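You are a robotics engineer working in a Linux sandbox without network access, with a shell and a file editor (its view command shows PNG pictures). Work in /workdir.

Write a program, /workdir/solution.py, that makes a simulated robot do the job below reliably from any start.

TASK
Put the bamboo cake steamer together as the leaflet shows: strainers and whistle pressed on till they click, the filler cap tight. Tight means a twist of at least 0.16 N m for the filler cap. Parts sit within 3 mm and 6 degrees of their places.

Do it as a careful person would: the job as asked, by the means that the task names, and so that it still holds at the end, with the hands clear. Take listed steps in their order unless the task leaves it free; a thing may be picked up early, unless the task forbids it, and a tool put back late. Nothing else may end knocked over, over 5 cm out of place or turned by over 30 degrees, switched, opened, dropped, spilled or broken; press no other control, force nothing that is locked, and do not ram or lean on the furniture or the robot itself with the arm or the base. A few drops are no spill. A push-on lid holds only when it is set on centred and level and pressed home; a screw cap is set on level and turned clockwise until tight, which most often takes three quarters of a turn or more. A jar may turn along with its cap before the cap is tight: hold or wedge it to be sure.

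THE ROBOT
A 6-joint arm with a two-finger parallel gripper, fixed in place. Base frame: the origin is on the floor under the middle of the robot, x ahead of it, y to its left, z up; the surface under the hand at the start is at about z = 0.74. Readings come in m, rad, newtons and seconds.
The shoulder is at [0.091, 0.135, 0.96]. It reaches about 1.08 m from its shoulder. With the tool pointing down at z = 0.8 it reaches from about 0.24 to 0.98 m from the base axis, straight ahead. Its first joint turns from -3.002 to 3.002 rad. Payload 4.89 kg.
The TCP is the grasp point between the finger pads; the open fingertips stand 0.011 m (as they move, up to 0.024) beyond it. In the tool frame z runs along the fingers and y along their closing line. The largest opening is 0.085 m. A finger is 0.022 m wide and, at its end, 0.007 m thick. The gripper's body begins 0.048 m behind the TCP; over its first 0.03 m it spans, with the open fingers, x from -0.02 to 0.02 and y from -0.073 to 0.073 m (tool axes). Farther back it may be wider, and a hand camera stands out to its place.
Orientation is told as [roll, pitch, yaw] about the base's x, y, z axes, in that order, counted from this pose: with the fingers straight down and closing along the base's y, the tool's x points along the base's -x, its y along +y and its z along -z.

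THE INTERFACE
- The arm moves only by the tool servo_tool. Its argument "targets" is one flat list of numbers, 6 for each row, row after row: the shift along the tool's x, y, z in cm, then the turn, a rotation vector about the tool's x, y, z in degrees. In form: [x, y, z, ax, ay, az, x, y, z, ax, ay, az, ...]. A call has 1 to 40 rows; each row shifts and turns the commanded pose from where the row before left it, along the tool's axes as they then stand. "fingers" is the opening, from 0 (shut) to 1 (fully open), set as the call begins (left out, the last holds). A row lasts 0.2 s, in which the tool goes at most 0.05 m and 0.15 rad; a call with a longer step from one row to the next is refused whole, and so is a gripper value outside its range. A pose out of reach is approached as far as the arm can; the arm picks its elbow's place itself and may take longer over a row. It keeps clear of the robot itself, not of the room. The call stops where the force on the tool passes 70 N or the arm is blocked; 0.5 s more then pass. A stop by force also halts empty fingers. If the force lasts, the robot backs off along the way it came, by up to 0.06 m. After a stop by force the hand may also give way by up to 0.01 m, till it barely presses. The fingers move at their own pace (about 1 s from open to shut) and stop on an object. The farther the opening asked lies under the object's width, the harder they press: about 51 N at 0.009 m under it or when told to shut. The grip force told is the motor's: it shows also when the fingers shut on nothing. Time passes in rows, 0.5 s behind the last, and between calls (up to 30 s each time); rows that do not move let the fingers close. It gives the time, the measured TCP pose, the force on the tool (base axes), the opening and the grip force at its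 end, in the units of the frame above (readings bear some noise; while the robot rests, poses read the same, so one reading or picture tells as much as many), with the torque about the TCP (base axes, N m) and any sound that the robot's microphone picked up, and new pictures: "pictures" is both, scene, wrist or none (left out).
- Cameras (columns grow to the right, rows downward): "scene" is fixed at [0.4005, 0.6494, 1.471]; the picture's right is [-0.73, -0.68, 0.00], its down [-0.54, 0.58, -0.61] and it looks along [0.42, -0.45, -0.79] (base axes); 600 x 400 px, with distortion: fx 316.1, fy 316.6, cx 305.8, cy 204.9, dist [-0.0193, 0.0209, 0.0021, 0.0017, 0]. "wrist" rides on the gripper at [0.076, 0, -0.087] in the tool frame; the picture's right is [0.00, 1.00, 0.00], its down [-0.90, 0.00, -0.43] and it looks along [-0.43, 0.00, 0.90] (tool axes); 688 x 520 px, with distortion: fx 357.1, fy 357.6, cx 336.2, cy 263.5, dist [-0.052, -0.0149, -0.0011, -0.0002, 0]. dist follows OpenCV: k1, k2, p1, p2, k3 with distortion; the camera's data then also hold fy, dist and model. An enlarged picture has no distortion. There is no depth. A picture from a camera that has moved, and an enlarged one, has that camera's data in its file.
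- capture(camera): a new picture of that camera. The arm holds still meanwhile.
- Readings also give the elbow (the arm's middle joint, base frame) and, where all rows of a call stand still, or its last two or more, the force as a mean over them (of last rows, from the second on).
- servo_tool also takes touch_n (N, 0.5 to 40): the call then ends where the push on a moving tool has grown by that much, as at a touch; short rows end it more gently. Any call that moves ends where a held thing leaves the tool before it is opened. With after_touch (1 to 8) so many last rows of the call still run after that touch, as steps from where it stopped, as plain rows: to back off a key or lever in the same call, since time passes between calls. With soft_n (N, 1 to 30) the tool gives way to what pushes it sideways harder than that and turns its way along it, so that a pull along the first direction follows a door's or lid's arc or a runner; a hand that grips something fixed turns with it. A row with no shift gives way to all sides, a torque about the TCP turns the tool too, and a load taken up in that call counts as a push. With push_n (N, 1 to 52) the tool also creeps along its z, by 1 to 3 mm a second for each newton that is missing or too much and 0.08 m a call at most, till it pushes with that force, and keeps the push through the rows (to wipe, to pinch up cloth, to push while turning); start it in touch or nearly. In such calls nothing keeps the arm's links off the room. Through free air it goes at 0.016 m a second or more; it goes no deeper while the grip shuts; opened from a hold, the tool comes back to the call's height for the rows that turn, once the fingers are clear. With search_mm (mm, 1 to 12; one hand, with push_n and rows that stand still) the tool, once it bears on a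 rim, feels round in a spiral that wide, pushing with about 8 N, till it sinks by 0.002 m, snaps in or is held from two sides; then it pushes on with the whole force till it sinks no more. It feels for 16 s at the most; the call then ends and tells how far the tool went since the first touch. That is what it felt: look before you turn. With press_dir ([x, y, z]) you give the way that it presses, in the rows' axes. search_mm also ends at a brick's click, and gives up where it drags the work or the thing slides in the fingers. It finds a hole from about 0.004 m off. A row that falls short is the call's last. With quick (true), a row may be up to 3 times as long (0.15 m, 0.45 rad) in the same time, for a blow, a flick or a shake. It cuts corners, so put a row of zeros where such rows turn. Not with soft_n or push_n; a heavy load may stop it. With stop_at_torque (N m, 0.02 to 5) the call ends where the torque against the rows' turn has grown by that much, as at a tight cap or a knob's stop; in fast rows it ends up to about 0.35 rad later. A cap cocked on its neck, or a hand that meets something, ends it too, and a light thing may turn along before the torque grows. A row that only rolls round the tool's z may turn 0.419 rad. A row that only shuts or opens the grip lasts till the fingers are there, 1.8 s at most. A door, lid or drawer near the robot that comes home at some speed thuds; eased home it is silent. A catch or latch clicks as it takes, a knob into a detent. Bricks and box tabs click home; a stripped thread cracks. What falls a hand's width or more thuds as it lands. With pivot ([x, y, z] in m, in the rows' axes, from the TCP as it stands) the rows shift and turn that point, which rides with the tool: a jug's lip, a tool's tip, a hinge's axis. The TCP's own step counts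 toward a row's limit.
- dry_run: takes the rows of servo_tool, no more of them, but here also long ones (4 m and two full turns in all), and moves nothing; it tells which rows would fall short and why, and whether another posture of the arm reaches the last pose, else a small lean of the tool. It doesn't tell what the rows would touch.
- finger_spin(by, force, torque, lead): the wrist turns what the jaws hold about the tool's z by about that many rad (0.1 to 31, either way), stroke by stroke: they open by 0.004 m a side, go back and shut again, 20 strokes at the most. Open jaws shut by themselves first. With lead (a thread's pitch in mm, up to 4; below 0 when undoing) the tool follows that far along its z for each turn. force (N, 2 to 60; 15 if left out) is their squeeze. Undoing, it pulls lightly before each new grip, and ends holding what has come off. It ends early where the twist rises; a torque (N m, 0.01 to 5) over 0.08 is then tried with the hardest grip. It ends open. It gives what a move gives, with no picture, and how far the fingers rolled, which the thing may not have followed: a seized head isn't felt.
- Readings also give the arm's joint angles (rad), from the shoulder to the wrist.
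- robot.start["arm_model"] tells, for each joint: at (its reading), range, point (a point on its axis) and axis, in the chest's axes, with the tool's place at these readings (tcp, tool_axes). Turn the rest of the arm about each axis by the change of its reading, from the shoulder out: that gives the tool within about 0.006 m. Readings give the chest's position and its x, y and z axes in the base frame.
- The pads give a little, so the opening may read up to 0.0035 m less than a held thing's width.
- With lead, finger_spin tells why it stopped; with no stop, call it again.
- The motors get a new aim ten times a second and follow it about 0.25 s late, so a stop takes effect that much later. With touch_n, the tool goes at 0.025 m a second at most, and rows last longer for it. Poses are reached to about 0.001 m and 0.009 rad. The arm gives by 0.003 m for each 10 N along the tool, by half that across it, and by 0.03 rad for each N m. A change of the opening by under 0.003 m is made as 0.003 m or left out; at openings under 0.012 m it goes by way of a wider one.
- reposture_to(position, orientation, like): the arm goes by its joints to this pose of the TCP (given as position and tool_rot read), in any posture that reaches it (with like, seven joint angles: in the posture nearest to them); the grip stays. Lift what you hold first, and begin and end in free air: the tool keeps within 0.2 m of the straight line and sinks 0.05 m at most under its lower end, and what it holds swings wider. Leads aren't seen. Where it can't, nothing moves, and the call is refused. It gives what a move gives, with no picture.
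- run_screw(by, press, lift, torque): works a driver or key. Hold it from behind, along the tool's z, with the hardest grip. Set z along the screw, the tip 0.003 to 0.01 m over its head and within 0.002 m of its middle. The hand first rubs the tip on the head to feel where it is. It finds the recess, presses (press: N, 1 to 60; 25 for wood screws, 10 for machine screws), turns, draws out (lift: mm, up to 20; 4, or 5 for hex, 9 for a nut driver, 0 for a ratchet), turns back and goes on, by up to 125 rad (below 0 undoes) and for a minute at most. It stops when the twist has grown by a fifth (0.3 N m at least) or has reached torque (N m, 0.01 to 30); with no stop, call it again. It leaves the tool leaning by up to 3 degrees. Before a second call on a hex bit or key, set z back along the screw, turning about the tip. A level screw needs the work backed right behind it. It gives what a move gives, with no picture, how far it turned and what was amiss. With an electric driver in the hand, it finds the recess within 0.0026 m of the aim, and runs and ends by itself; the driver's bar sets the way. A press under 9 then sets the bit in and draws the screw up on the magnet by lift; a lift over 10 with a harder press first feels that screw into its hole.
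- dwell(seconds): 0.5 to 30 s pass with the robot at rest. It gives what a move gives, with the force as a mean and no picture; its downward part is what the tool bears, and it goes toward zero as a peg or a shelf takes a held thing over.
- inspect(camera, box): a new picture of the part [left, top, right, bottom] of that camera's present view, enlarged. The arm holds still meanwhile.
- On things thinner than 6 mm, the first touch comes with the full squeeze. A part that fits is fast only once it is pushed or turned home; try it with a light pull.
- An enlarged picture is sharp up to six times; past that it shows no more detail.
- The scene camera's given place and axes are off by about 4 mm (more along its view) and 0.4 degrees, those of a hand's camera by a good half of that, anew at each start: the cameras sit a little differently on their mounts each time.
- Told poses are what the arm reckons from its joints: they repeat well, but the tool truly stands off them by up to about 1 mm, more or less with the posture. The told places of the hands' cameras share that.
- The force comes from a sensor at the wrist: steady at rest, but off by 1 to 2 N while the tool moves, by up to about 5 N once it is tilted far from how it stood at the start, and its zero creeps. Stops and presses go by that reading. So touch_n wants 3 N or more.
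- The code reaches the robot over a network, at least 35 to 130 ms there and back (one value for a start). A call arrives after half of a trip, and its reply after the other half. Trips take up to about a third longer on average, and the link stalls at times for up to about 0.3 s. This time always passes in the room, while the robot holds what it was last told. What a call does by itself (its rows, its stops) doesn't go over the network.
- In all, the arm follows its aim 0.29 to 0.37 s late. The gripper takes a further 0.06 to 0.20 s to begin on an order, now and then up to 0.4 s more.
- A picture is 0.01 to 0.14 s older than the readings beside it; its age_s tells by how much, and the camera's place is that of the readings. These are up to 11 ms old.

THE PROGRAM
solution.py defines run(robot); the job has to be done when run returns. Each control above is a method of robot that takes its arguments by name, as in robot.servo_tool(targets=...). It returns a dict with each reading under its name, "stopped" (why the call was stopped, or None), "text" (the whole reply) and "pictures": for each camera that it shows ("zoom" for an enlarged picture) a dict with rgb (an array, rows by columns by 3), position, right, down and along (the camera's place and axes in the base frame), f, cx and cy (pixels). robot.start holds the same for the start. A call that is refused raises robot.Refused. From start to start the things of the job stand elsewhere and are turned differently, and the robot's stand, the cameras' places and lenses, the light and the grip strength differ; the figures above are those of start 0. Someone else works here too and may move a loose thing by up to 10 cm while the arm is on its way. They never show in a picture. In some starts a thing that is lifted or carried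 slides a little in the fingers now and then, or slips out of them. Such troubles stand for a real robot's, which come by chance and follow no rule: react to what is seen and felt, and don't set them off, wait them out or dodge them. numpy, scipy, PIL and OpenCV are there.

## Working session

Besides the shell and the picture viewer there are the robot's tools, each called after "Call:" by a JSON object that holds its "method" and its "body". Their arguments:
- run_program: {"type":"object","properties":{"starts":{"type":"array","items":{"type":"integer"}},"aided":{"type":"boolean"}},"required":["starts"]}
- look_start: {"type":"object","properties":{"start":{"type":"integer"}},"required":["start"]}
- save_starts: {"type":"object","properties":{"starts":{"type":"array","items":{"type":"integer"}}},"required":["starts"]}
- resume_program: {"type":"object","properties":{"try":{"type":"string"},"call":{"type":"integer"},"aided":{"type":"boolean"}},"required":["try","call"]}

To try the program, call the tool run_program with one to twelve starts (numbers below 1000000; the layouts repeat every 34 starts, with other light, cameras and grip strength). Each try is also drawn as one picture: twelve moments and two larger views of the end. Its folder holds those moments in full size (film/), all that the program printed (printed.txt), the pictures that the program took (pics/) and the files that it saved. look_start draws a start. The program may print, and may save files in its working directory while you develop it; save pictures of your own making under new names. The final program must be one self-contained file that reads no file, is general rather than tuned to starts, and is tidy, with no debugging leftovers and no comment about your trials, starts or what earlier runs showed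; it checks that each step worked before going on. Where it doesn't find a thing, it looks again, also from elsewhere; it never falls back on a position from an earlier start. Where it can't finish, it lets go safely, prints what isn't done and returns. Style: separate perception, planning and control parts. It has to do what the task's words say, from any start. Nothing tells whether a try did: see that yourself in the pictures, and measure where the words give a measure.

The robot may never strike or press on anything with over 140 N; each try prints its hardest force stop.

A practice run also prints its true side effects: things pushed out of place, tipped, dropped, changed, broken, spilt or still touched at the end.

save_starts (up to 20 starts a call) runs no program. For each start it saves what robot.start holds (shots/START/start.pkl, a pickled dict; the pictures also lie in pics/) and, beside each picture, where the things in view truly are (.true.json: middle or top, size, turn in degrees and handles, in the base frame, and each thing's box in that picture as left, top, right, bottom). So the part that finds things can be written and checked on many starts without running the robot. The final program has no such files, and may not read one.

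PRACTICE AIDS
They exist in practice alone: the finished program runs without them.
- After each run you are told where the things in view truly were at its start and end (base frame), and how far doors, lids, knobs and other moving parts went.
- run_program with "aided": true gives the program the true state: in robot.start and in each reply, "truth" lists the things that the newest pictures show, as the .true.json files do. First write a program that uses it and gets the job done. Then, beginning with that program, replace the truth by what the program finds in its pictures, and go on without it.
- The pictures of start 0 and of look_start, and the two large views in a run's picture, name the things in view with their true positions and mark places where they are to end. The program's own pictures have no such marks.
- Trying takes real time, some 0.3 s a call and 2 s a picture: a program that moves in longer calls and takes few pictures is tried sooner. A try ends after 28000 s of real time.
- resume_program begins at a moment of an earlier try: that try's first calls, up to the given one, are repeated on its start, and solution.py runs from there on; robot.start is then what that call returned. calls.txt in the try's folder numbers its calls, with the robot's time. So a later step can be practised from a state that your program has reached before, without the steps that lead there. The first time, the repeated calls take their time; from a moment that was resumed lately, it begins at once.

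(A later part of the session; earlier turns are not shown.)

```bash
cd /workdir && sed -n 1,330p src/b_perception.py
```

```text
# ======================================================================================
# Perception
# ======================================================================================


def sample(image, pixels, smooth=True):
    """The image's values at the pixels, an array (rows, columns, 2); zero outside the image."""
    return cv2.remap(image, pixels.astype(np.float32), None, cv2.INTER_LINEAR if smooth else cv2.INTER_NEAREST)


def fill_hull(canvas, pixels, value):
    hull = cv2.convexHull(np.rint(np.reshape(pixels, (-1, 2)) * 16).astype(np.int32))
    cv2.fillConvexPoly(canvas, hull, value, cv2.LINE_8, 4)


def disc(radius):
    return cv2.getStructuringElement(cv2.MORPH_ELLIPSE, (2 * radius + 1, 2 * radius + 1))


# The middle and the spread of each material's tint: log(red / green) and log(blue / green).
TINTS = {"steel": ((0.05, -0.08), (0.10, 0.11)), "wood": ((0.20, -0.17), (0.19, 0.13)),
         "bamboo": ((0.08, -0.41), (0.17, 0.17)), "hollow": ((0.24, -0.52), (0.20, 0.22)),
         "green": ((-0.66, -0.53), (0.27, 0.18)), "brass": ((0.02, -0.60), (0.30, 0.27)),
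         "copper": ((0.40, -0.45), (0.26, 0.18)), "red": ((0.82, -0.20), (0.36, 0.18))}


def likeness(tints, material):
    middle, spread = np.float32(TINTS[material])
    return np.exp(-0.5 * (((tints - middle) / spread) ** 2).sum(axis=-1))


def crop(image, corner, size):
    """A box of the image; zero where it lies outside."""
    return cv2.warpAffine(image, np.float32([[1, 0, -corner[0]], [0, 1, -corner[1]]]), tuple(map(int, size)),
                          flags=cv2.INTER_NEAREST)


class View:
    """A picture of the hand's camera, with where the camera, the fingers and their load were."""

    def __init__(self, picture, tool, gap, mount_error, load=None):
        self.rgb = cv2.GaussianBlur(picture["rgb"].astype(np.float32), (0, 0), 0.8)
        logs = np.log(self.rgb + 10)
        self.tints = logs[..., ::2] - logs[..., 1:2]
        red, blue = self.tints[..., 0], self.tints[..., 1]
        self.table = (red < -0.1) & (blue > -0.3) & (blue < 0.04) & (blue > red) & (self.rgb[..., 1] > 35)
        self.size = np.array(self.rgb.shape[1::-1])
        self.tool, self.gap = tool, gap
        self.held = [] if load is None else [Part(load.shape, tool @ load.pose)]
        self.told = shift(*picture["position"])
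        axes = np.column_stack([picture["right"], picture["down"], picture["along"]])
        self.told[:3, :3] = Rotation.from_matrix(axes).as_matrix()
        self.pose = self.told @ mount_error
        self.focal = np.array([picture["f"], picture.get("fy", picture["f"])])
        self.centre = np.array([picture["cx"], picture["cy"]])
        self.lens = np.array(picture.get("dist", np.zeros(5)))
        self.clear = self._clear_of_hand()

    @property
    def eye(self):
        return self.pose[:3, 3]

    def project(self, points, pose=None):
        pose = self.pose if pose is None else pose
        local = (points - pose[:3, 3]) @ pose[:3, :3]
        plane = np.clip(local[..., :2] / np.maximum(local[..., 2:], MM), -3, 3)
        x, y, (k1, k2, p1, p2) = plane[..., 0], plane[..., 1], self.lens[:4]
        r2 = np.minimum(x * x + y * y, 2.2)
        radial = 1 + k1 * r2 + k2 * r2 * r2
        bent = np.stack([x * radial + 2 * p1 * x * y + p2 * (r2 + 2 * x * x),
                         y * radial + 2 * p2 * x * y + p1 * (r2 + 2 * y * y)], axis=-1)
        return bent * self.focal + self.centre

    def on_level(self, pixel, z):
        """Where the ray through the pixel meets the level z."""
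        matrix = np.array([[self.focal[0], 0, self.centre[0]], [0, self.focal[1], self.centre[1]], [0, 0, 1]])
        plane = cv2.undistortPoints(np.array([[pixel]], float), matrix, self.lens)[0, 0]
        ray = self.pose[:3, :3] @ np.append(plane, 1.0)
        return self.eye + ray * (z - self.eye[2]) / min(ray[2], -0.05)

    def steepness(self, points):
        """The cosine of the angle between the plumb line and the line of sight to the points."""
        sight = self.eye - points
        return sight[..., 2] / np.linalg.norm(sight, axis=-1)

    def scale(self, point):
        """Pixels for each metre at this point."""
        return self.focal[0] / max(dot(point - self.eye, self.pose[:3, 2]), 0.05)

    def shows(self, points):
        return sample(self.clear, self.project(points).reshape(1, -1, 2), smooth=False)[0] > 0

    def _clear_of_hand(self):
        half, tip = self.gap / 2 / MM, fingertip(self.gap) / MM
        pad = [(11.5, half - 0.5, tip + 0.5), (11.5, half + 8, tip + 0.5), (11.5, half - 0.5, tip - 38),
               (11.5, half + 8, tip - 38)]
        finger = [(11.5, half + 5, tip - 3), (11.5, half + 15, tip - 5), (11.5, half + 18, tip - 38),
                  (11.5, half + 5, tip - 38)]
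        knuckle = [(15, half + 5, tip - 34), (15, half + 35, tip - 38), (15, half + 35, tip - 52), (20, 78, -70),
                   (20, 78, -95), (20, 5, -95), (20, 5, -62)]
        palm = [(22, 0, -46), (22, 40, -46), (38, 0, -100), (38, 40, -100)]
        clear = np.full(self.size[::-1], 1, np.uint8)
        for block in (pad, finger, knuckle, palm):
            for side in (-1, 1):
                corners = np.array([(front * x, side * y, z) for x, y, z in block for front in (-1, 1)]) * MM
                fill_hull(clear, self.project(transform(self.tool, corners)), 0)
        return cv2.erode(clear, disc(2), borderValue=0)

    def paint(self, canvas, part, values, corner=(0, 0), scale=1):
        """Draws the part, each stretch of its outline in its own value, far ones first."""
        shape = part.shape
        rings = (self.project(transform(part.pose, shape.rings(32))) - corner + 0.5) * scale - 0.5
        level = dot(self.eye - part.pose[:3, 3], part.pose[:3, 2])
        low, high = shape.heights[:-1], shape.heights[1:]
        order = np.lexsort((shape.radii[:-1] + shape.radii[1:], abs(low + high - 2 * level),
                            abs(np.clip(level, low, high) - level)))
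        for i in order[::-1]:
            fill_hull(canvas, rings[i:i + 2], int(values[i]))

    def mask(self, parts, boiler=None, grow=0):
        """Where the picture shows these parts, and the boiler if its pose is given."""
        canvas = np.zeros_like(self.clear)
        for part in parts:
            self.paint(canvas, part, np.ones(len(part.shape.materials)))
        if boiler is not None:
            body = np.vstack([deck_rim(0.0), deck_rim(0.0) + (TABLE_Z - DECK_Z) * UP])
            fill_hull(canvas, self.project(transform(boiler, body)), 1)
        return (cv2.dilate(canvas, disc(grow)) if grow else canvas) > 0

    def box(self, part, margin):
        """The corner and the size of a box of pixels round the part."""
        pixels = self.project(transform(part.pose, part.shape.rings(12))).reshape(-1, 2)
        corner = np.floor(pixels.min(axis=0)).astype(int) - margin
        return corner, np.ceil(pixels.max(axis=0)).astype(int) + margin + 1 - corner


def deck_rim(inset, count=12):
    """Points all round the edge of the boiler's deck, in the boiler's frame."""
    corners = np.array([(1, 1, 0), (-1, 1, 0), (-1, -1, 0), (1, -1, 0), (1, 1, 0)]) * np.append(DECK_HALF - inset, 0)
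    return np.vstack([np.linspace(a, b, count, endpoint=False) for a, b in zip(corners, corners[1:])])


# ---- fitting models to edges ------------------------------------------------------------


@dataclass
class Edges:
    """Points of a model at which the picture should show an edge, and the edge's normal there."""
    points: np.ndarray
    normals: np.ndarray
    weights: np.ndarray
    hollow: np.ndarray   # +1 or -1 where a dark hollow lies on that side along the normal, else 0

    @classmethod
    def join(cls, several):
        return cls(*(np.concatenate(arrays) for arrays in
                     zip(*((e.points, e.normals, e.weights, e.hollow) for e in several))))

    def where(self, keep):
        return Edges(self.points[keep], self.normals[keep], self.weights[keep], self.hollow[keep])


def normals_of(view, points, tangents):
    steps = view.project(points + 0.1 * MM * tangents) - view.project(points)
    return steps[:, ::-1] * (1, -1) / np.maximum(np.linalg.norm(steps, axis=1, keepdims=True), 1e-9)


def edges_of(view, part, hidden=None):
    """The outline, the creases and the changes of material that the view shows of the part."""
    shape = part.shape
    rings = shape.rings(48)[shape.radii > 0].reshape(-1, 3)
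    points, tangents = [rings], [np.cross(UP, rings) / np.hypot(rings[:, :1], rings[:, 1:2])]
    eye = (view.eye - part.pose[:3, 3]) @ part.pose[:3, :3]
    for r0, r1, h0, h1 in zip(shape.radii, shape.radii[1:], shape.heights, shape.heights[1:]):
        if h1 - h0 < 3 * MM:
            continue
        grazing = (r0 + (r1 - r0) / (h1 - h0) * (eye[2] - h0)) / max(np.hypot(*eye[:2]), 1e-6)
        shares = np.linspace(0.1, 0.9, int((h1 - h0) / (1.5 * MM)))[:, None]
        for side in (-1, 1) if abs(grazing) < 1 else ():
            angle = np.arctan2(eye[1], eye[0]) + side * np.arccos(grazing)
            a, b = (np.array([r * np.cos(angle), r * np.sin(angle), h]) for r, h in ((r0, h0), (r1, h1)))
            points.append(a + shares * (b - a))
            tangents.append(np.tile((b - a) / np.linalg.norm(b - a), (len(shares), 1)))
    points = transform(part.pose, np.vstack(points))
    normals = normals_of(view, points, np.vstack(tangents) @ part.pose[:3, :3].T)
    pixels, scale = view.project(points), 4
    corner, size = view.box(part, 3)
    canvas = np.zeros(np.minimum(size[::-1], 400) * scale, np.uint8)
    view.paint(canvas, part, 1 + np.arange(len(shape.materials)), corner, scale)
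    sides = (pixels + np.array([-0.45, 0.45])[:, None, None] * normals - corner + 0.5) * scale - 0.5
    behind, ahead = sample(canvas, sides, smooth=False)
    materials = np.array(["ground"] + shape.materials)
    weights = np.where(materials[behind] == materials[ahead], 0.4, 1.0)
    hollow = (materials[ahead] == "hollow").astype(int) - (materials[behind] == "hollow")
    keep = (behind != ahead) & view.shows(points)
    if hidden is not None:
        keep &= sample(hidden.astype(np.uint8), pixels[None], smooth=False)[0] == 0
    return Edges(points, normals, weights, hollow).where(keep)


def edge_profiles(view, edges, reach):
    """How much the picture looks like an edge along each normal, in half pixels up to `reach`."""
    offsets = np.arange(-2 * reach - 2, 2 * reach + 3) / 2
    lines = view.project(edges.points)[:, None] + offsets[:, None] * edges.normals[:, None]
    colours = sample(view.rgb, np.clip(lines, 0, view.size - 1))
    change = (colours[:, 4:] - colours[:, :-4]) / (colours[:, 2:-2].mean(axis=-1, keepdims=True) + 60)
    strength = np.sqrt((change ** 2).mean(axis=-1) + 3 * change.var(axis=-1))
    darkening = np.maximum(-edges.hollow[:, None] * change.mean(axis=-1), 0)
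    strength = np.where(edges.hollow[:, None] != 0, darkening, strength)
    return strength / (strength + 0.15) * sample(view.clear, lines[:, 2:-2], smooth=False)


def best_motion(view, edges, motion, spans, oddness=None, count=11):
    """Searches a grid of small motions for the one that lays the edges best on the picture's.

    `motion` turns a vector of parameters into a 4 x 4 displacement; each parameter is tried
    within its span. `oddness` tells by how many standard deviations parameters are unlikely.
    Returns the parameters and how well the edges then match, from 0 to 1.
    """
    spans = np.asarray(spans, float)
    if len(edges.points) < 12:
        return np.zeros(len(spans)), 0.0
    pixels = view.project(edges.points)
    slopes = np.array([dot(view.project(transform(motion(step), edges.points)) - pixels, edges.normals) * 10
                       for step in np.diag(spans / 10)])
    reach = int(min(np.ceil(abs(slopes).sum(axis=0).max()), 120)) + 1
    profiles = edge_profiles(view, edges, reach).astype(np.float32)
    cell = abs(slopes).max(axis=0).mean() * 2 / (count - 1)
    if cell > 1:
        profiles = cv2.dilate(profiles, np.ones((1, 2 * int(cell) + 1)))
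    axes = [np.linspace(-1, 1, count)] * len(spans)
    grid = np.stack(np.meshgrid(*axes, indexing="ij"), axis=-1).reshape(-1, len(spans))
    places = np.stack([2 * (grid @ slopes + reach), np.tile(np.arange(len(pixels)), (len(grid), 1))], axis=-1)
    matches = sample(profiles, places) @ edges.weights / edges.weights.sum()
    prior = 0.0 if oddness is None else 0.008 * (oddness(grid * spans) ** 2).sum(axis=1)
    best = np.argmax(matches - prior)
    return grid[best] * spans, matches[best]


def level_motion(centre):
    """Motions over a level support: along x and y, and a turn about the centre."""
    def motion(values):
        yaw = values[2] if len(values) > 2 else 0.0
        return shift(centre[0] + values[0], centre[1] + values[1]) @ turn("z", yaw) @ shift(-centre[0], -centre[1])
    return motion


def fit_resting(view, part, span, hidden=None):
    """The part moved over its support to where the picture shows it, and the match there."""
    lying = abs(part.pose[2, 2]) < 0.95
    while True:
        motion = level_motion(part.middle)
        spans = [span, span, 2 * span / part.shape.height][:3 if lying else 2]
        values, match = best_motion(view, edges_of(view, part, hidden), motion, spans)
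        part = Part(part.shape, motion(values) @ part.pose)
        span /= 3
        if span < 0.4 * MM:
            return part, match


def boiler_edges(view, scene, with_rim):
    others = scene.loose + view.held
    cover = view.mask([part for part in others if part.middle[2] + part.shape.height / 2 > DECK_Z], grow=4)
    edges = []
    for part in sorted(scene.fixtures(), key=lambda part: np.linalg.norm(part.middle - view.eye)):
        edges.append(edges_of(view, part, cover))
        cover |= view.mask([part], grow=2)
    if with_rim:
        rim = deck_rim(2.5 * MM, 40)
        tangents = np.roll(rim, -1, axis=0) - rim
        tangents = tangents / np.linalg.norm(tangents, axis=1, keepdims=True) @ scene.boiler[:3, :3].T
        points = transform(scene.boiler, rim)
        free = view.shows(points) & (sample(cover.astype(np.uint8), view.project(points)[None], smooth=False)[0] == 0)
        edges.append(Edges(points, normals_of(view, points, tangents), np.full(len(rim), 2.0),
                           np.zeros(len(rim), int)).where(free))
    return Edges.join(edges)


def fit_boiler(view, scene, span):
    """The boiler's pose as the picture shows it, within `span` of the known one, and the match."""
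    trial = Scene(scene.boiler, None, scene.loose, scene.mounted)
    while True:
        motion = level_motion(trial.boiler[:3, 3])
        edges = boiler_edges(view, trial, span > 2 * MM)
        values, match = best_motion(view, edges, motion, [span, span, span / 0.12])
        trial.boiler = motion(values) @ trial.boiler
        span /= 3
        if span < 0.4 * MM:
            return trial.boiler, match


def small_pose(values):
    pose = shift(*values[:3])
    pose[:3, :3] = Rotation.from_rotvec(values[3:]).as_matrix()
    return pose


def calibrate(views, scene):
    """How the camera sits off its told place, from how the views show the boiler's nozzles."""
    sightings = []
    for view in views:
        seen = Scene(fit_boiler(view, scene, 12 * MM)[0], None, scene.loose, scene.mounted)
        for model, part in zip(scene.fixtures(), seen.fixtures()):
            if view.shows(transform(part.pose, part.shape.rings(8)).reshape(-1, 3)).all():
                part, match = fit_resting(view, part, 1.5 * MM)
                top = part.shape.height * UP
                if match > 0.2:
                    sightings.append((view, model.pose[:3, 3] + top, view.project(part.pose[:3, 3] + top)))
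    if len(sightings) < 12:
        raise Setback("too few of the boiler's nozzles were made out")
    motion = level_motion(scene.boiler[:3, 3])
    spreads = np.array([2.5 * MM, 2.5 * MM, 4 * MM, 0.3 * DEG, 0.3 * DEG, 0.3 * DEG])

    def misses(values):
        mount_error, moved = small_pose(values[:6]), motion(values[6:])
        pixels = [view.project(transform(moved, point[None])[0], view.told @ mount_error) - pixel
                  for view, point, pixel in sightings]
        return np.concatenate([np.ravel(pixels), values[:6] / spreads])

    fit = least_squares(misses, np.zeros(9), loss="soft_l1", x_scale=MM)
    if np.median(abs(fit.fun[:-6])) > 1.5:
        raise Setback("the pictures of the boiler do not agree")
    return small_pose(fit.x[:6])



def fit_held(view, load):
    """The held part with its pose in the tool frame; it may have sagged or swung between the pads."""
    down = (-UP @ view.tool[:3, :3]) * (1, 0, 1)
```

```bash
cd /workdir && sed -n 331,611p src/b_perception.py; cat src/z_dev.py; cat work/pl.py work/sh.py work/sm.py
```

```text
    down /= np.linalg.norm(down)
    pad = shift(z=fingertip(view.gap) - 8 * MM)
    slide, spreads = np.zeros(3), np.array([5 * MM, 1 * MM, 4 * DEG])

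    def slid(values):
        moved = shift(*(values[0] * down + values[1] * np.cross((0, 1, 0), down)))
        return moved @ pad @ turn("y", values[2]) @ np.linalg.inv(pad)

    def search(spans):
        undo = np.linalg.inv(view.tool @ slid(slide))
        edges = edges_of(view, Part(load.shape, view.tool @ slid(slide) @ load.pose))
        return best_motion(view, edges, lambda values: view.tool @ slid(slide + values) @ undo,
                           spans, lambda grid: (slide + grid) / spreads)

    _, unmoved = search([1.2 * MM, 0.6 * MM, 1 * DEG])
    for spans in np.outer([1, 0.35, 0.12], [12 * MM, 5 * MM, 15 * DEG]):
        values, match = search(spans)
        slide = slide + values
    fit_held.info = unmoved, match, slide
    return Part(load.shape, slid(slide) @ load.pose) if match > unmoved + 0.08 else load


def in_place(view, scene, step):
    """Whether the view shows the step's part within 3 mm of its place; None if that is out of sight."""
    part = Part(step.shape, scene.place(step.spot, step.home))
    others = [other for other in scene.fixtures() + scene.loose + view.held
              if np.linalg.norm(other.pose[:2, 3] - part.pose[:2, 3]) > 0.01]
    hidden, outline = view.mask(others, grow=2) | (view.clear == 0), view.mask([part])
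    if not view.shows(part.middle)[0] or hidden[outline].mean() > 0.4:
        return None
    seen, match = fit_resting(view, part, 3 * MM, hidden)
    drawn = np.zeros_like(view.clear)
    view.paint(drawn, seen, 1 + np.arange(len(part.shape.materials)))
    colours = np.concatenate([likeness(view.tints[(drawn == 1 + index) & ~hidden], material)
                              for index, material in enumerate(part.shape.materials)])
    in_place.info = match, colours.mean(), distance(seen.pose, part.pose)
    return match + colours.mean() > 0.85 and distance(seen.pose, part.pose) < 3 * MM


# ---- telling things by their colours ----------------------------------------------------


class Witness:
    """What one view says for and against a part that rests on the table or on the deck."""

    def __init__(self, view, scene, support):
        self.view, self.support = view, support
        deck = np.zeros_like(view.clear)
        if support == DECK_Z:
            fill_hull(deck, view.project(transform(scene.boiler, deck_rim(7 * MM))), 1)
        hidden = view.mask(scene.fixtures() + scene.loose + view.held, grow=3)
        hidden |= view.mask([], scene.boiler, grow=3) & (deck == 0)
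        self.open = view.clear * ~hidden
        self.filled = np.uint8(~np.where(deck, likeness(view.tints, "steel") > 0.2, view.table))
        self.within = deck if support == DECK_Z else self.open

    def learn_of(self, part):
        self.open = self.open * ~self.view.mask([part], grow=3)

    def patches(self):
        """The middle of each patch that could be a part not known yet, and how much it is cut off."""
        unknown = cv2.morphologyEx(self.filled * self.open * self.within, cv2.MORPH_OPEN, disc(2))
        count, labels, stats, middles = cv2.connectedComponentsWithStats(unknown)
        areas = stats[:, cv2.CC_STAT_AREA]
        cuts = np.bincount(labels[cv2.erode(self.open, disc(2)) == 0], minlength=count) / areas
        for label in range(1, count):
            place = self.view.on_level(middles[label], self.support)
            size = np.sqrt(areas[label]) / self.view.scale(place)
            if 14 * MM < size < 110 * MM and self.view.steepness(place) > 0.6:
                yield middles[label], cuts[label]
                if size > 50 * MM:
                    pixels = np.float32(np.argwhere(labels == label)[:, ::-1])
                    mean, axes = cv2.PCACompute(pixels, None)
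                    along = (pixels - mean) @ axes[0]
                    yield from ((pixels[half].mean(axis=0), 1.0) for half in (along < 0, along >= 0))

    def weigh(self, part, offsets):
        """The evidence for the part, moved by each offset, and the most that there could be.

        Both are areas. Pixels of the right colour count for it; bare ground within its outline
        and anything else just outside of it count against it. Also gives the share that is in sight.
        """
        view, materials = self.view, sorted(set(part.shape.materials))
        scale = view.scale(part.middle)
        corner, size = view.box(part, int(6 * MM * scale) + 2)
        if (corner > view.size).any() or (corner + size < 0).any() or size.max() > 500 or view.steepness(part.middle) < 0.55:
            return np.zeros((3, len(offsets)))
        shifts = view.project(part.middle + offsets) - view.project(part.middle)
        reach = int(abs(shifts).max()) + 2
        drawn = np.zeros(3 * size[::-1], np.uint8)
        view.paint(drawn, part, [1 + materials.index(material) for material in part.shape.materials], corner, 3)
        drawn = drawn[1::3, 1::3]
        away = cv2.distanceTransform(np.uint8(drawn == 0), cv2.DIST_L2, 3)
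        tints, filled, seen = (np.float32(crop(image, corner - reach, size + 2 * reach))
                               for image in (view.tints, self.filled, self.open))

        def total(gains, where):
            sums = cv2.matchTemplate(np.float32(gains * seen), np.float32(where), cv2.TM_CCORR)
            return sample(sums, (shifts + reach)[None])[0] / scale ** 2

        evidence = -1.3 * total(filled, (away > 1.5) & (away < 1.5 + 5 * MM * scale))
        for index, material in enumerate(materials):
            bare = 0.3 if material == "hollow" else -1.0
            evidence += total(np.where(filled, 0.45 + 0.55 * likeness(tints, material), bare), drawn == 1 + index)
        in_sight = total(1.0, drawn > 0)
        return np.stack([evidence, in_sight, in_sight * scale ** 2 / max(np.count_nonzero(drawn), 1)])


@dataclass
class Verdict:
    part: Part
    evidence: float
    quality: float       # the evidence as a share of the most that there could be
    sightings: float     # in how many views the part is in sight


def weigh_up(witnesses, part, reach):
    """The verdict on the part at the best place within reach; each of several views may be a little off."""
    steps = np.arange(-reach, reach + MM, 2 * MM)
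    offsets = np.stack(np.meshgrid(steps, steps, [0.0]), axis=-1).reshape(-1, 3)
    exact, in_sight, shares = np.stack([witness.weigh(part, offsets) for witness in witnesses], axis=1)
    slack = disc(2 if len(witnesses) > 1 else 0)
    evidence = sum(cv2.dilate(scores.reshape(len(steps), -1), slack).ravel() for scores in exact)
    best = np.argmax(evidence + exact.sum(axis=0))
    return Verdict(Part(part.shape, shift(*offsets[best]) @ part.pose), evidence[best],
                   evidence[best] / max(in_sight[:, best].sum(), 1e-9), shares[:, best].sum())


def identify(witnesses, first, pixel, missing):
    """The part that explains the patch at this pixel of the first witness's view, or None."""
    def plausibility(part):
        usual = abs(tilt_of(part.pose) - (part.shape.rests[1] if part.shape is WHISTLE else 0.0)) < 0.1
        return (1.0 if usual else 0.95) * (1.0 if part.shape in missing else 0.85)

    guesses = []
    for shape in KIT:
        for tilt in shape.rests:
            x, y, _ = first.view.on_level(pixel, Part(shape, shape.resting(0, 0, first.support, tilt)).middle[2])
            yaws = np.arange(0, 360, 20) * DEG if 0 < tilt < np.pi else [0.0]
            turned = [Part(shape, shape.resting(x, y, first.support, tilt, yaw)) for yaw in yaws]
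            guesses.append(max((weigh_up([first], part, 10 * MM) for part in turned), key=lambda v: v.evidence))
    verdicts = []
    for guess in sorted(guesses, key=lambda v: -v.evidence * plausibility(v.part))[:6]:
        if guess.quality > 0.15:
            part, match = fit_resting(first.view, guess.part, 5 * MM, first.open == 0)
            verdict = weigh_up(witnesses, part, 10 * MM if len(witnesses) > 1 else 0.0)
            verdict.part.match = match; verdict.part.quality = verdict.quality
            verdicts.append((verdict.evidence * plausibility(part) * (0.3 + match), match, verdict))
    identify.info = verdicts
    if verdicts:
        _, match, best = max(verdicts, key=lambda entry: entry[0])
        if best.quality * plausibility(best.part) > 0.5 and best.sightings > 0.5 and match > 0.3:
            return best.part
    return None


def discover(views, scene, allowed):
    """Adds the parts that the views show at allowed places and that are not known yet."""
    found = []
    for support in (TABLE_Z, DECK_Z):
        witnesses = [Witness(view, scene, support) for view in views]
        patches = [(witness, pixel, cut) for witness in witnesses for pixel, cut in witness.patches()]
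        for witness, pixel, _ in sorted(patches, key=lambda patch: patch[2]):
            if allowed(witness.view.on_level(pixel, support + 0.015)) and witness.open[int(pixel[1]), int(pixel[0])]:
                part = identify(witnesses, witness, pixel, scene.missing())
                if part is not None and scene.support_under(part.middle) == support:
                    found.append(part)
                    scene.loose.append(part)
                    for other in witnesses:
                        other.learn_of(part)
    return found


def refresh(view, scene, centre, radius):
    """Brings the loose parts round the centre up to date. Returns those that the view shows."""
    def near(place):
        return np.linalg.norm(place[:2] - centre[:2]) < radius

    seen = []
    for old in sorted(scene.loose, key=lambda part: np.linalg.norm(part.middle - view.eye)):
        if near(old.middle):
            scene.loose.remove(old)
            witness = Witness(view, scene, scene.support_under(old.middle))
            if witness.weigh(old, np.zeros((1, 3)))[2, 0] < 0.6:
                scene.loose.append(old)
            elif part := identify([witness], witness, view.project(old.middle), scene.missing()):
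                scene.loose.append(part)
                seen.append(part)
    seen += discover([view], scene, lambda place: near(place) and scene.floor_plan.to_edge(place) > 0)
    for part in seen:
        unseen = [other for other in scene.loose if other.shape is part.shape and other not in seen]
        if scene.spare(part.shape) > 0 and unseen:
            scene.loose.remove(min(unseen, key=lambda other: distance(other.pose, part.pose)))
    return seen


def vote(views, z, pictures, usable):
    """A map of the level z from what each view says, the steepest counting most; NaN where none does."""
    cells = FloorPlan.cells(z)
    sums = np.zeros((2,) + cells.shape[:2])
    for view, picture, mask in zip(views, pictures, usable):
        pixels, steepness = view.project(cells), view.steepness(cells)
        weights = sample(np.uint8(mask), pixels, smooth=False) * (steepness > 0.5) * steepness ** 8
        sums += weights * sample(np.uint8(picture), pixels, smooth=False), weights
    return np.divide(*sums, out=np.full(cells.shape[:2], np.nan), where=sums[1] > 0)


def table_outline(views):
    """A convex outline, in the base frame, of as much of the table as the views show."""
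    table = vote(views, TABLE_Z, [view.table for view in views], [view.clear for view in views]) > 0.5
    _, labels, stats, _ = cv2.connectedComponentsWithStats(cv2.morphologyEx(np.uint8(table), cv2.MORPH_OPEN, disc(3)))
    if len(stats) < 2:
        raise Setback("the table is not in sight")
    largest = labels == 1 + np.argmax(stats[1:, cv2.CC_STAT_AREA])
    return cv2.convexHull(np.float32(FloorPlan.cells(TABLE_Z)[largest][:, :2]))


def cells_within(outline):
    inside = np.zeros((len(FloorPlan.XS), len(FloorPlan.YS)), np.uint8)
    fill_hull(inside, (outline[..., ::-1] - (FloorPlan.YS[0], FloorPlan.XS[0])) / FloorPlan.CELL, 1)
    return inside > 0


def find_boiler(views, outline, mounted):
    """The boiler's pose: a steel rectangle at the height of the deck, with the nozzles in place."""
    steel = vote(views, DECK_Z, [likeness(view.tints, "steel") > 0.3 for view in views], [view.clear for view in views])
    steel = np.float32(np.nan_to_num(steel, nan=0.5))
    grid = np.stack(np.meshgrid(*[np.arange(-50, 51) * FloorPlan.CELL] * 2, indexing="ij"), axis=-1)
    inside, best = cells_within(outline), (-np.inf, None)
    for yaw in np.arange(0, 180, 3) * DEG:
        beyond = (abs(grid @ turn("z", yaw)[:2, :2]) - DECK_HALF).max(axis=-1)
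        deck, around = beyond < 0, (beyond > 0) & (beyond < 0.02)
        scores = cv2.filter2D(steel, -1, deck / deck.sum() - around / around.sum()) * inside
        row, column = np.unravel_index(np.argmax(scores), scores.shape)
        if scores[row, column] > best[0]:
            best = scores[row, column], shift(FloorPlan.XS[row], FloorPlan.YS[column], DECK_Z) @ turn("z", yaw)
    rim = transform(best[1], deck_rim(0.0))
    views = sorted(views, key=lambda view: -view.shows(rim).mean() * view.steepness(best[1][:3, 3]))[:3]
    fits = [[fit_boiler(view, Scene(best[1] @ turn("z", flip), mounted=mounted), 15 * MM) for view in views]
            for flip in (0.0, np.pi)]
    fits.sort(key=lambda several: -sum(match for _, match in several))
    boiler, match = max(fits[0], key=lambda fit: fit[1])
    if match < 0.3:
        raise Setback("the boiler is not in sight")
    find_boiler.info = best[0], [[round(m, 2) for _, m in f] for f in fits]
    return boiler


def map_floor(views, scene, outline):
    """The table, and as furniture all else that stands on it or far out beyond it."""
    known = scene.fixtures() + scene.loose
    usable = [view.clear * ~view.mask(known + view.held, scene.boiler, grow=4) for view in views]
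    bare = vote(views, TABLE_Z, [view.table for view in views], usable)
    cells, inside = FloorPlan.cells(TABLE_Z), cells_within(outline)
    covered = scene.support_under(cells, 0.03) == DECK_Z
    for part in scene.loose:
        covered |= np.linalg.norm(cells[..., :2] - part.middle[:2], axis=-1) < 0.05
    table = inside & np.where(np.isnan(bare), covered, bare > 0.5)
    far = np.linalg.norm(cells[..., :2], axis=-1) > 0.8
    inner = cv2.erode(np.uint8(inside), disc(8)) > 0
    furniture = cv2.morphologyEx(np.uint8(~table & (inner | far)), cv2.MORPH_OPEN, disc(4)) > 0
    return FloorPlan(inside & ~furniture, furniture)


def credit(views, scene, part):
    """How well the views bear out a loose part, with all the others known."""
    rest = Scene(scene.boiler, None, [other for other in scene.loose if other is not part], scene.mounted)
    verdict = weigh_up([Witness(view, rest, scene.support_under(part.middle)) for view in views], part, 4 * MM)
    return verdict.quality * verdict.sightings / (verdict.sightings + 0.3)


def read_scene(views, scene):
    """Finds the boiler, the loose parts and the furniture anew."""
    outline = table_outline(views)
    scene.boiler = find_boiler(views, outline, scene.mounted)
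    scene.loose = []
    discover(views, scene, lambda place: cv2.pointPolygonTest(outline, place[:2], False) > 0)
    for shape in KIT:
        while scene.spare(shape) > 0 and (rivals := [part for part in scene.loose if part.shape is shape]):
            scene.loose.remove(min(rivals, key=lambda part: credit(views, scene, part)))
    scene.floor_plan = map_floor(views, scene, outline)


# ---------------------------------------------------------------- development only
import pickle, time, traceback, sys
np.set_printoptions(precision=4, suppress=True, linewidth=200)
NAMES = {s.name: s for s in KIT}
LOG = open('log.txt', 'w')
def say(*a):
    print(*a, file=LOG, flush=True)
def mm(x): return np.round(np.array(x) * 1000, 1)

class Spy:
    def __init__(s, robot):
        s.robot = robot; s.start = robot.start; s.Refused = robot.Refused; s.n = 0; s.rec = []; s.truth = robot.start.get('truth'); s.job = None; s.known = {}
    def __getattr__(s, name):
        def call(**k):
            r = getattr(s.robot, name)(**k); s.n += 1
            f = sys._getframe(1); stack = []
            while f and f.f_code.co_name != 'run':
                stack.append(f.f_code.co_name); f = f.f_back
            where = '<'.join(x for x in stack if x not in ('follow', 'picture', 'look', 'wrapped', 'mount', 'assemble', '<listcomp>'))
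            if name == 'servo_tool':
                opts = {a: (round(b, 3) if isinstance(b, float) else b) for a, b in k.items() if a not in ('targets', 'press_dir')}
                say(s.n, 't%.0f' % r['t'], where, len(k['targets']) // 6, opts or '', 'p', np.array(r['position']), 'F', np.round(r['contact_force'], 1), 'M', np.round(r['moment'], 2), 'gap', r['finger_gap'],
                    ('STOP ' + r['stopped'][:90]) if r['stopped'] else '', ('HEARD %s' % r['heard']) if 'heard' in r else '', 'OUT OF REACH' if 'out of reach' in r['text'] else '')
            if r.get('pictures'):
                if r.get('truth') is not None: s.truth = r['truth']
                j = s.job
                s.rec.append(dict(n=s.n, where=where, truth=r.get('truth'), tool=j.arm.pose, gap=j.arm.gap, cams=list(r['pictures']), boiler=j.scene.boiler, mounted=[STEPS.index(m) for m in j.scene.mounted],
                                  load=None if j.load is None else (j.load.shape.name, j.load.pose), loose=[(p.shape.name, p.pose) for p in j.scene.loose], err=j.mount_error))
                say(s.n, 'PIC', len(s.rec) - 1, where)
            return r
        return call

def instrument(spy):
    G = globals()
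    def wrap(name, after, owner=None):
        f = getattr(owner, name) if owner else G[name]
        def wrapped(*a, **k):
            r = f(*a, **k); after(r, *a); return r
        if owner: setattr(owner, name, wrapped)
        else: G[name] = wrapped
    def versus(p, truth=None):
        c = [t for t in (truth or spy.truth or []) if t['name'] in NAMES]
        text = '%s %s t%d q%.2f m%.2f' % (p.shape.name, np.round(p.middle[:2], 3), round(tilt_of(p.pose) / DEG), getattr(p, 'quality', 0), getattr(p, 'match', 0))
        if not c: return text
        t = min(c, key=lambda t: np.linalg.norm(p.middle - t['centre'])); d = np.linalg.norm(p.middle - t['centre'])
        wrong = t['name'] != p.shape.name or d > 0.008 or abs(t['tilt'] - tilt_of(p.pose) / DEG) > 15
        return text + ' e%.1f' % (d * 1000) + (' WRONG(%s t%s)' % (t['name'], t['tilt']) if wrong else '')
    def scene_read(r, views, scene):
        truth = [t for rec in spy.rec[-len(views):] for t in rec['truth'] or []]
        say('   SCENE', len(views), 'missing', [s.name for s in scene.missing()], 'boiler', np.round(scene.boiler[:2, 3], 4), find_boiler.info, '|', '; '.join(versus(p, truth) for p in scene.loose))
    wrap('read_scene', scene_read)
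    wrap('calibrate', lambda r, *a: say('   CALIB', mm(r[:3, 3]), np.round(Rotation.from_matrix(r[:3, :3]).as_rotvec() / DEG, 2)))
    wrap('refresh', lambda r, *a: say('   SEEN', '; '.join(versus(p) for p in r)))
    def held(r, view, load):
        u, m, s = G['fit_held'].info
        say('   HELD', versus(Part(r.shape, view.tool @ r.pose)), 'unmoved %.2f match %.2f' % (u, m), mm(s[:2]), round(s[2] / DEG, 1), 'SLID' if r is not load else '')
    wrap('fit_held', held)
    wrap('in_place', lambda r, v, sc, st: say('   INPLACE', st, r, '' if r is None else np.round(G['in_place'].info, 4)))
    def boiler(r, job, view):
        for t in spy.truth or []:
            if t['name'] == 'putu boiler': say('   BOILER err', mm(job.scene.boiler[:2, 3] - t['centre'][:2]))
    wrap('locate_boiler', boiler, Job)
    def mounted(r, job, step):
        c = [t for t in spy.truth or [] if t['name'] == step.shape.name]
        goal = Part(step.shape, job.scene.place(step.spot, step.home)).middle
        t = min(c, key=lambda t: np.linalg.norm(goal - t['centre'])) if c else None
        say('===== DONE', step, *((mm(t['centre'] - goal), 'tilt', t['tilt']) if t else ()))
    wrap('mount', mounted, Job)
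    def shout(*a):
        import builtins
        builtins.print(*a, **({} if len(a) < 2 else {})); say('!!!!!', *a)
    G['print'] = lambda *a, **k: (__import__('builtins').print(*a, **k) if k else shout(*a))

def survey_only(job):
    job.survey()
    for part in sorted(job.scene.loose, key=lambda p: p.middle[1]):
        try:
            step = next(s for s in STEPS if s.shape is part.shape); goal = job.scene.place(step.spot, step.home)
            part = min(job.scene.loose, key=lambda p: distance(p.pose, part.pose))
            tr = job.planner.transfer(part, goal) or job.planner.detour(part, goal)[0]
            job.travel(job.hover_over(tr), tr.opening); job.find_again(part)
        except Setback as e: print(part.shape.name, e)

def run(robot):
    spy = Spy(robot); t0 = time.time()
    instrument(spy)
    job = spy.job = Job(spy)
    try:
        survey_only(job) if MODE == 'survey' else job.run()
    except Exception:
        print(traceback.format_exc()[-900:])
    finally:
        pickle.dump(spy.rec, open('rec.pkl', 'wb'))
        print('calls %d pics %d real %.0f cpu %.0f' % (spy.n, len(spy.rec), time.time() - t0, time.process_time()))
# offline access to recorded runs
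import sys,time,glob,json,pickle,os
sys.path.insert(0,'/workdir/work')
import lib
exec(''.join(open('/workdir/src/%s.py'%n).read() for n in ('a_model','b_perception','c_planning')))
np.set_printoptions(precision=4,suppress=True,linewidth=170)
NAMES={s.name:s for s in KIT}
class Run:
    def __init__(s,d):
        s.d='/workdir/runs/'+d; s.rec=pickle.load(open(s.d+'/rec.pkl','rb'))
        s.files=sorted(f for f in glob.glob(s.d+'/pics/*.png') if not os.path.basename(f).startswith('000'))
        assert len(s.files)==len(s.rec),(len(s.files),len(s.rec))
        s.err=np.eye(4)
        s.err=np.load(s.d+'/err.npy') if os.path.exists(s.d+'/err.npy') else s.rec[-1]['err']
    def view(s,i,err=None):
        r=s.rec[i]; return View(lib.load(s.files[i]),r['tool'],r['gap'],s.err if err is None else err,s.load(i))
    def idx(s,key): return [i for i,r in enumerate(s.rec) if key in r['where']]
    def boiler(s,i):
        for j in list(range(i,-1,-1))+list(range(i,len(s.rec))):
            for t in s.rec[j]['truth'] or []:
                if t['name']=='putu boiler': return shift(t['centre'][0],t['centre'][1],DECK_Z)@turn('z',t['yaw']*DEG)
    def parts(s,i): return [Part(NAMES[t['name']],true_pose(t)) for t in s.rec[i]['truth'] if t['name'] in NAMES]
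    def scene(s,i):
        r=s.rec[i]; return Scene(r['boiler'] if r['boiler'] is not None else s.boiler(i),None,[Part(NAMES[n],p) for n,p in r['loose']],[STEPS[k] for k in r['mounted']])
    def load(s,i):
        l=s.rec[i]['load']; return None if l is None else Part(NAMES[l[0]],l[1])
def true_pose(t):
    s=NAMES[t['name']]
    return shift(*t['centre'])@turn('z',t['yaw']*DEG)@turn('y',t['tilt']*DEG)@shift(z=-s.height/2)
def draw(view,edges=None,k=1):
    im=np.clip(view.rgb[:,:,::-1],0,255).astype(np.uint8).copy()
    if k>1: im=cv2.resize(im,None,fx=k,fy=k,interpolation=cv2.INTER_CUBIC)
    cs,_=cv2.findContours(view.clear,cv2.RETR_LIST,cv2.CHAIN_APPROX_NONE); cv2.drawContours(im,[c*k for c in cs],-1,(255,0,255),1)
    if edges is not None:
        for p,w in zip((view.project(edges.points)+.5)*k-.5,edges.weights): cv2.circle(im,(int(round(p[0])),int(round(p[1]))),0 if k<3 else 1,(255,60,0) if w<1 else (0,255,255),-1)
    return im
def sheet(ims,cols,out='/workdir/work/a.png'):
    h=max(i.shape[0] for i in ims); w=max(i.shape[1] for i in ims)
    ims=[cv2.copyMakeBorder(i,0,h-i.shape[0],0,w-i.shape[1],0) for i in ims]
    while len(ims)%cols: ims.append(np.zeros_like(ims[0]))
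    cv2.imwrite(out,np.vstack([np.hstack(ims[i:i+cols]) for i in range(0,len(ims),cols)]))

def overlay(v,parts,col=(0,255,255),im=None):
    im=draw(v) if im is None else im
    for p in parts: cv2.drawContours(im,cv2.findContours(np.uint8(v.mask([p])),cv2.RETR_LIST,cv2.CHAIN_APPROX_NONE)[0],-1,col,1)
    return im
# sh.py run:pic[,pic...] ...  shows pictures with the parts known after them
from pl import *
ims=[]
for a in sys.argv[1:]:
    d,I=a.split(':'); R=Run(d)
    for i in map(int,I.split(',')):
        v=R.view(i); sc=R.scene(min(i+1,len(R.rec)-1)); im=overlay(v,sc.loose+v.held); cv2.putText(im,'%s %d'%(d,i),(4,16),0,0.6,(0,0,255),2); ims.append(im)
sheet(ims,min(len(ims),3))
import sys,re,glob,numpy as np
for d in sorted(sum((glob.glob('/workdir/runs/%s*'%a) for a in sys.argv[1:]),[]),key=lambda d:(d.split('/')[-1][:3],int(d.split('start')[-1]))):
    L=open(d+'/log.txt').read().split('\n'); name=d.split('/')[-1]
    f=lambda key,pat:[float(x) for l in L if l.lstrip().startswith(key) for x in re.findall(pat,l)]
    sq=f('SCENE',r' q([\d.]+)'); q=f('SEEN',r' q([\d.]+)'); m=f('SEEN',r' m([\d.]+)'); e=f('SEEN',r' e([\d.]+)') or [0]
    t=[x for l in L for x in re.findall(r'^\d+ t(\d+)',l)]
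    print(name,'t',t[-1],'done',sum('DONE' in l for l in L),'sceneq %.2f seenq %.2f/%.2f m %.2f/%.2f err %.1f/%.1f/%.1f'%(min(sq),min(q),np.median(q),min(m),np.median(m),np.median(e),np.percentile(e,90),max(e)),'settles',sum(' settle' in l or '<settle' in l for l in L),'searches',sum('search_mm' in l for l in L))
    for n,l in enumerate(L):
        if l.startswith('!!!!!') and 'put together' not in l: print('   ',n+1,l[:170])
        elif 'SCENE' in l and "missing []" not in l: print('   ',n+1,l[:l.index('boiler')].strip())
        elif 'SLID' in l: print('   ',n+1,l.strip()[:170])
        if 'WRONG' in l and 'HELD' not in l: print('   ',n+1,l.split()[0],[x.split('|')[-1].strip() for x in l.split(';') if 'WRONG' in x][:3])
        if 'HEARD' in l and not re.search('snap|click',l): print('   ',n+1,l.split()[2],l[l.index('HEARD'):][:60])
```

```bash
cd /workdir/runs && v(){ sed -n "$2p" $1/log.txt | grep -v settle | cut -c1-190 | sed 's/  */ /g; s/ M \[[^]]*\]//'; echo ---; }; v 012_start18 478,500; v 012_start24 404,424; v 012_start22 276,288
```

```text
 INPLACE tall bamboo tube 4 True [0.6038 0.7074 0.0004]
===== DONE tall bamboo tube 4 [-1. -1.1 -0. ] tilt 0
394 t884 travel<approach<pick_up<fetch 15 {'fingers': 0.412} p [0.6531 0.1858 0.8585] F [0. 0.5 0.8] gap 0.0357 
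395 PIC 65 find_again<approach<pick_up<fetch
 SEEN tube lid [0.653 0.185] t0 q0.81 m0.54 e0.6
396 t886 slide<pick_up<fetch 2 p [0.6541 0.1856 0.8585] F [-0.2 0.3 0.6] gap 0.0357 
397 t890 slide<pick_up<fetch 17 {'touch_n': 5} p [0.6531 0.1846 0.7817] F [0. 0.2 0.3] gap 0.0357 
398 t891 set_fingers<pick_up<fetch 1 {'fingers': 0.0} p [0.6531 0.1846 0.7818] F [0. 0.2 0.5] gap 0.0147 
399 t893 slide<pick_up<fetch 6 p [0.6533 0.1852 0.8589] F [-0.2 0. -0.4] gap 0.0147 
400 t898 travel<look_at<slide_on 23 p [0.6272 0.6463 0.9536] F [ 0.8 -0.1 0.1] gap 0.0147 
401 PIC 66 look_at<slide_on
 HELD tube lid [0.627 0.646] t0 q0.00 m0.00 e0.5 unmoved 0.57 match 0.57 [ 1.4 -0.5] -0.7 
 BOILER err [-0.2 1.2]
402 t901 travel<slide_on 10 p [0.6273 0.5879 0.9123] F [0.2 0.4 0.6] gap 0.0147 
403 t905 slide<slide_on 17 {'touch_n': 4} p [0.6271 0.5881 0.8956] F [ 0.2 -0.2 1.7] gap 0.0147 STOP stopped in row 16: the force on the tool changed by as much as was
404 t906 set_fingers<let_go 1 {'fingers': 0.318} p [0.6272 0.5881 0.8956] F [ 0.1 -0.1 0.9] gap 0.0273 
405 t908 withdraw<let_go 5 p [0.6271 0.5883 0.9171] F [-0.2 0.4 0.3] gap 0.0273 
406 t913 travel<press_home 20 {'fingers': 0.0} p [0.6268 0.5883 0.9172] F [-0.3 0.4 0.7] gap 0.0 
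407 t916 slide<press_home 12 {'touch_n': 4} p [0.6266 0.588 0.9086] F [0.1 0.3 4.2] gap 0.0 
408 t917 withdraw<press_home 5 p [0.6268 0.5878 0.9268] F [-0.3 0.1 0. ] gap 0.0 
!!!!! tube lid 1: the tube lid 1 is not down in its place
409 t920 travel<go_high<sweep<survey 11 p [0.5413 0.5255 1.1606] F [ 0.2 0.5 -0.3] gap 0.0 
410 t922 set_fingers<sweep<survey 1 {'fingers': 1.0} p [0.5414 0.5255 1.1605] F [ 0.4 0.3 -0.3] gap 0.0852 
---
 SEEN tube lid [ 0.445 -0.405] t0 q0.83 m0.55 e0.9
323 t724 slide<pick_up<fetch 2 p [ 0.4452 -0.4047 0.8579] F [-0.1 0. -0.5] gap 0.0352 
324 t728 slide<pick_up<fetch 17 {'touch_n': 5} p [ 0.4452 -0.4044 0.7804] F [-0.6 0.5 -0.6] gap 0.0352 
325 t730 set_fingers<pick_up<fetch 1 {'fingers': 0.0} p [ 0.4452 -0.4044 0.7805] F [-0.5 0.4 -0.3] gap 0.0144 
326 t732 slide<pick_up<fetch 6 p [ 0.445 -0.404 0.8577] F [ 0. 0.3 -0.8] gap 0.0144 
327 t738 travel<look_at<slide_on 24 p [ 0.8835 -0.1914 0.9535] F [-0.6 0.2 -0.1] gap 0.0144 
328 PIC 49 look_at<slide_on
 HELD tube lid [ 0.884 -0.191] t0 q0.00 m0.00 e0.4 unmoved 0.50 match 0.51 [ 0.8 -0.1] -0.7 
 BOILER err [ 0.4 -1.8]
329 t740 travel<slide_on 10 p [ 0.842 -0.233 0.9103] F [-0.8 0.2 -0.7] gap 0.0144 
332 t746 slide<slide_on 17 {'touch_n': 4} p [ 0.8421 -0.2327 0.8945] F [-0.6 0.1 -0.1] gap 0.0144 STOP stopped in row 17: the force on the tool changed by as much as 
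333 t748 set_fingers<let_go 1 {'fingers': 0.318} p [ 0.8421 -0.2328 0.8945] F [-0.4 0.3 -0.2] gap 0.0274 
334 t749 withdraw<let_go 5 p [ 0.8418 -0.2328 0.9161] F [-0.6 -0.1 -1. ] gap 0.0274 
335 t755 travel<press_home 24 {'fingers': 0.0} p [ 0.8426 -0.2329 0.9169] F [-0.4 -0.1 -0.2] gap 0.0 
336 t758 slide<press_home 12 {'touch_n': 4} p [ 0.8429 -0.233 0.908 ] F [0.1 0.8 2.7] gap 0.0 
337 t760 withdraw<press_home 5 p [ 0.8428 -0.2329 0.9271] F [ 0.1 0.2 -0.4] gap 0.0 
!!!!! tube lid 2: the tube lid 2 is not down in its place
338 t762 travel<go_high<sweep<survey 11 p [ 0.7479 -0.1854 1.1598] F [ 0.1 0.4 -0.9] gap 0.0 
339 t764 set_fingers<sweep<survey 1 {'fingers': 1.0} p [ 0.7479 -0.1855 1.1597] F [ 0.1 0.3 -0.7] gap 0.0847 
---
 INPLACE brass strainer 4 True [0.6532 0.7264 0. ]
===== DONE brass strainer 4 [-0.2 0.9 0.5] tilt 0
231 t520 travel<approach<pick_up<fetch 16 {'fingers': 0.729} p [0.6176 0.597 0.854 ] F [-0.3 -0.6 0.2] gap 0.0632 
232 PIC 32 find_again<approach<pick_up<fetch
 SEEN short bamboo tube [0.618 0.597] t0 q0.86 m0.55 e0.8
233 t522 slide<pick_up<fetch 2 p [0.6176 0.597 0.8539] F [-0.6 -0.6 -0.1] gap 0.0632 
234 t526 slide<pick_up<fetch 15 {'touch_n': 5} p [0.6178 0.5974 0.7857] F [-0.5 -0.2 0. ] gap 0.0632 
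235 t528 set_fingers<pick_up<fetch 1 {'fingers': 0.0} p [0.6178 0.5974 0.7858] F [-0.8 -0.1 0.2] gap 0.0 
236 t530 set_fingers<pick_up<fetch 1 {'fingers': 0.729} p [0.6178 0.5974 0.7858] F [-0.7 -0.1 0.4] gap 0.0615 
237 t531 slide<pick_up<fetch 4 p [0.6178 0.5971 0.8547] F [-0.7 -0.3 -0.5] gap 0.0615 
!!!!! short bamboo tube 1: the fingers did not close on the short bamboo tube
238 t533 set_fingers<free_the_hand 1 {'fingers': 0.818} p [0.6178 0.5972 0.8547] F [-0.7 -0.4 -0.8] gap 0.0696 
239 t534 withdraw<free_the_hand 4 p [0.6177 0.5971 0.8608] F [-0.4 -0.4 -0.4] gap 0.0696 
---
```

```bash
cd /workdir/runs && v(){ sed -n "$2p" $1/log.txt | grep -v settle | cut -c1-190 | sed 's/  */ /g; s/ M \[[^]]*\]//'; echo ---; }; grep -n '!!!!!\|DONE\|SLID' 012_start19/log.txt | cut -c1-150; v 012_start19 470,492; grep SCENE 012_start19/log.txt | tail -2 | cut -c1-700;  grep SCENE 012_start22/log.txt | sed 's/;/\n/g' | grep 'short bamboo'
```

```text
117:===== DONE filler cap [ 1.2 -0.1  0.5] tilt 0
166:===== DONE steam whistle [ 1.3 -0.4 -0. ] tilt 0
197:===== DONE brass strainer 1 [ 0.5 -0.7  0.5] tilt 0
230:===== DONE brass strainer 2 [ 0.7 -0.7  0.5] tilt 0
262:===== DONE brass strainer 3 [ 0.8 -0.3  0.5] tilt 0
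294:===== DONE brass strainer 4 [ 0.6 -0.5  0.5] tilt 0
309:   HELD short bamboo tube [0.651 0.391] t15 q0.00 m0.00 e27.1 WRONG(short bamboo tube t45) unmoved 0.19 match 0.41 [ 2.6 -1.9] -9.4 SLID
336:!!!!! short bamboo tube 1: the short bamboo tube 1 does not slide on
411:===== DONE short bamboo tube 1 [ 0.5 -0.7 -0. ] tilt 0
446:===== DONE short bamboo tube 2 [ 0.7 -0.6 -0. ] tilt 0
476:===== DONE tall bamboo tube 3 [ 1.2 -0.1 -0. ] tilt 0
487:!!!!! tall bamboo tube 4: the tall bamboo tube has slipped out of the fingers
525:!!!!! tall bamboo tube 4: there is no way to grip the tall bamboo tube
565:!!!!! tall bamboo tube 4: there is no way to grip the tall bamboo tube
605:!!!!! tall bamboo tube 4: there is no way to grip the tall bamboo tube
638:!!!!! tall bamboo tube 4: there is no way to grip the tall bamboo tube
672:!!!!! tall bamboo tube 4: there is no way to grip the tall bamboo tube
708:!!!!! tall bamboo tube 4: there is no way to grip the tall bamboo tube
711:!!!!! Not done: tall bamboo tube 4, tube lid 1, tube lid 2, tube lid 3, tube lid 4
712:!!!!! calls 589 pics 111 real 1427 cpu 136
393 PIC 55 look_at<review
 BOILER err [-1.7 -0.3]
 INPLACE tube lid 3 False [0.3203 0.1272 0.0002]
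 INPLACE tall bamboo tube 3 True [0.5597 0.7686 0.0004]
===== DONE tall bamboo tube 3 [ 1.2 -0.1 -0. ] tilt 0
394 t918 travel<approach<pick_up<fetch 33 {'fingers': 0.729} p [0.6064 0.8056 0.8619] F [-0.3 0.7 0.6] gap 0.0608 
397 PIC 56 find_again<approach<pick_up<fetch
 SEEN tall bamboo tube [0.61 0.806] t0 q0.78 m0.59 e1.2; tube lid [0.612 0.729] t0 q0.76 m0.42 e1.5
398 t923 slide<pick_up<fetch 2 p [0.6094 0.8056 0.8611] F [0.6 0.7 1.1] gap 0.0608 
399 t926 slide<pick_up<fetch 12 {'touch_n': 5} p [0.6092 0.8056 0.8114] F [0.4 0.4 0.3] gap 0.0608 
400 t928 set_fingers<pick_up<fetch 1 {'fingers': 0.0} p [0.6091 0.8057 0.8115] F [0.4 0.5 0.6] gap 0.0416 
401 t930 slide<pick_up<fetch 4 p [0.6097 0.806 0.8614] F [ 0.1 0.3 -0.3] gap 0.0416 
402 t934 travel<look_at<slide_on 26 p [0.7243 0.5731 0.9364] F [ 0. -0.2 0.3] gap 0.0127 STOP stopped in row 16: the held thing left the tool; the commanded pose is now
!!!!! tall bamboo tube 4: the tall bamboo tube has slipped out of the fingers
403 t935 set_fingers<free_the_hand 1 {'fingers': 0.244} p [0.7245 0.573 0.9367] F [ 0.7 -0.4 0.5] gap 0.0208 
404 t938 travel<go_high<sweep<survey 12 p [0.5875 0.4792 1.1602] F [0.8 0.1 0. ] gap 0.0208 
405 t940 set_fingers<sweep<survey 1 {'fingers': 1.0} p [0.5875 0.4792 1.1602] F [0.9 0.3 0.2] gap 0.0848 
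406 PIC 57 sweep<survey
407 t944 travel<sweep<survey 16 p [0.4473 0.4472 1.16 ] F [ 1.5 0.3 -0.3] gap 0.0848 
---
   SCENE 8 missing [] boiler [0.6561 0.4222] (np.float32(0.7588625), [[np.float64(0.61), np.float64(0.6), np.float64(0.6)], [np.float64(0.13), np.float64(0.1), np.float64(0.15)]]) | tube lid [0.803 0.389] t0 q0.79 m0.57 e2.5; tube lid [0.497 0.33 ] t0 q0.83 m0.58 e2.8; tube lid [0.533 0.178] t0 q0.82 m0.57 e1.4; tube lid [0.61  0.731] t0 q0.78 m0.56 e2.9; tall bamboo tube [0.788 0.587] t90 q0.73 m0.60 e2.3
   SCENE 8 missing [] boiler [0.6553 0.4223] (np.float32(0.7607611), [[np.float64(0.61), np.float64(0.62), np.float64(0.6)], [np.float64(0.1), np.float64(0.16), np.float64(0.13)]]) | tube lid [0.803 0.389] t0 q0.76 m0.58 e2.7; tube lid [0.498 0.33 ] t0 q0.82 m0.58 e2.6; tube lid [0.532 0.177] t0 q0.81 m0.58 e1.9; tube lid [0.61 0.73] t0 q0.76 m0.59 e2.9; tall bamboo tube [0.788 0.587] t90 q0.74 m0.60 e2.7
 short bamboo tube [0.618 0.596] t0 q0.82 m0.60 e1.0
 short bamboo tube [0.821 0.075] t0 q0.81 m0.59 e1.0
 short bamboo tube [0.618 0.598] t0 q0.83 m0.60 e1.4
 short bamboo tube [0.821 0.074] t0 q0.82 m0.59 e1.7
 short bamboo tube [0.683 0.522] t0 q0.82 m0.60 e1.1
 short bamboo tube [0.822 0.076] t0 q0.83 m0.61 e1.2
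```

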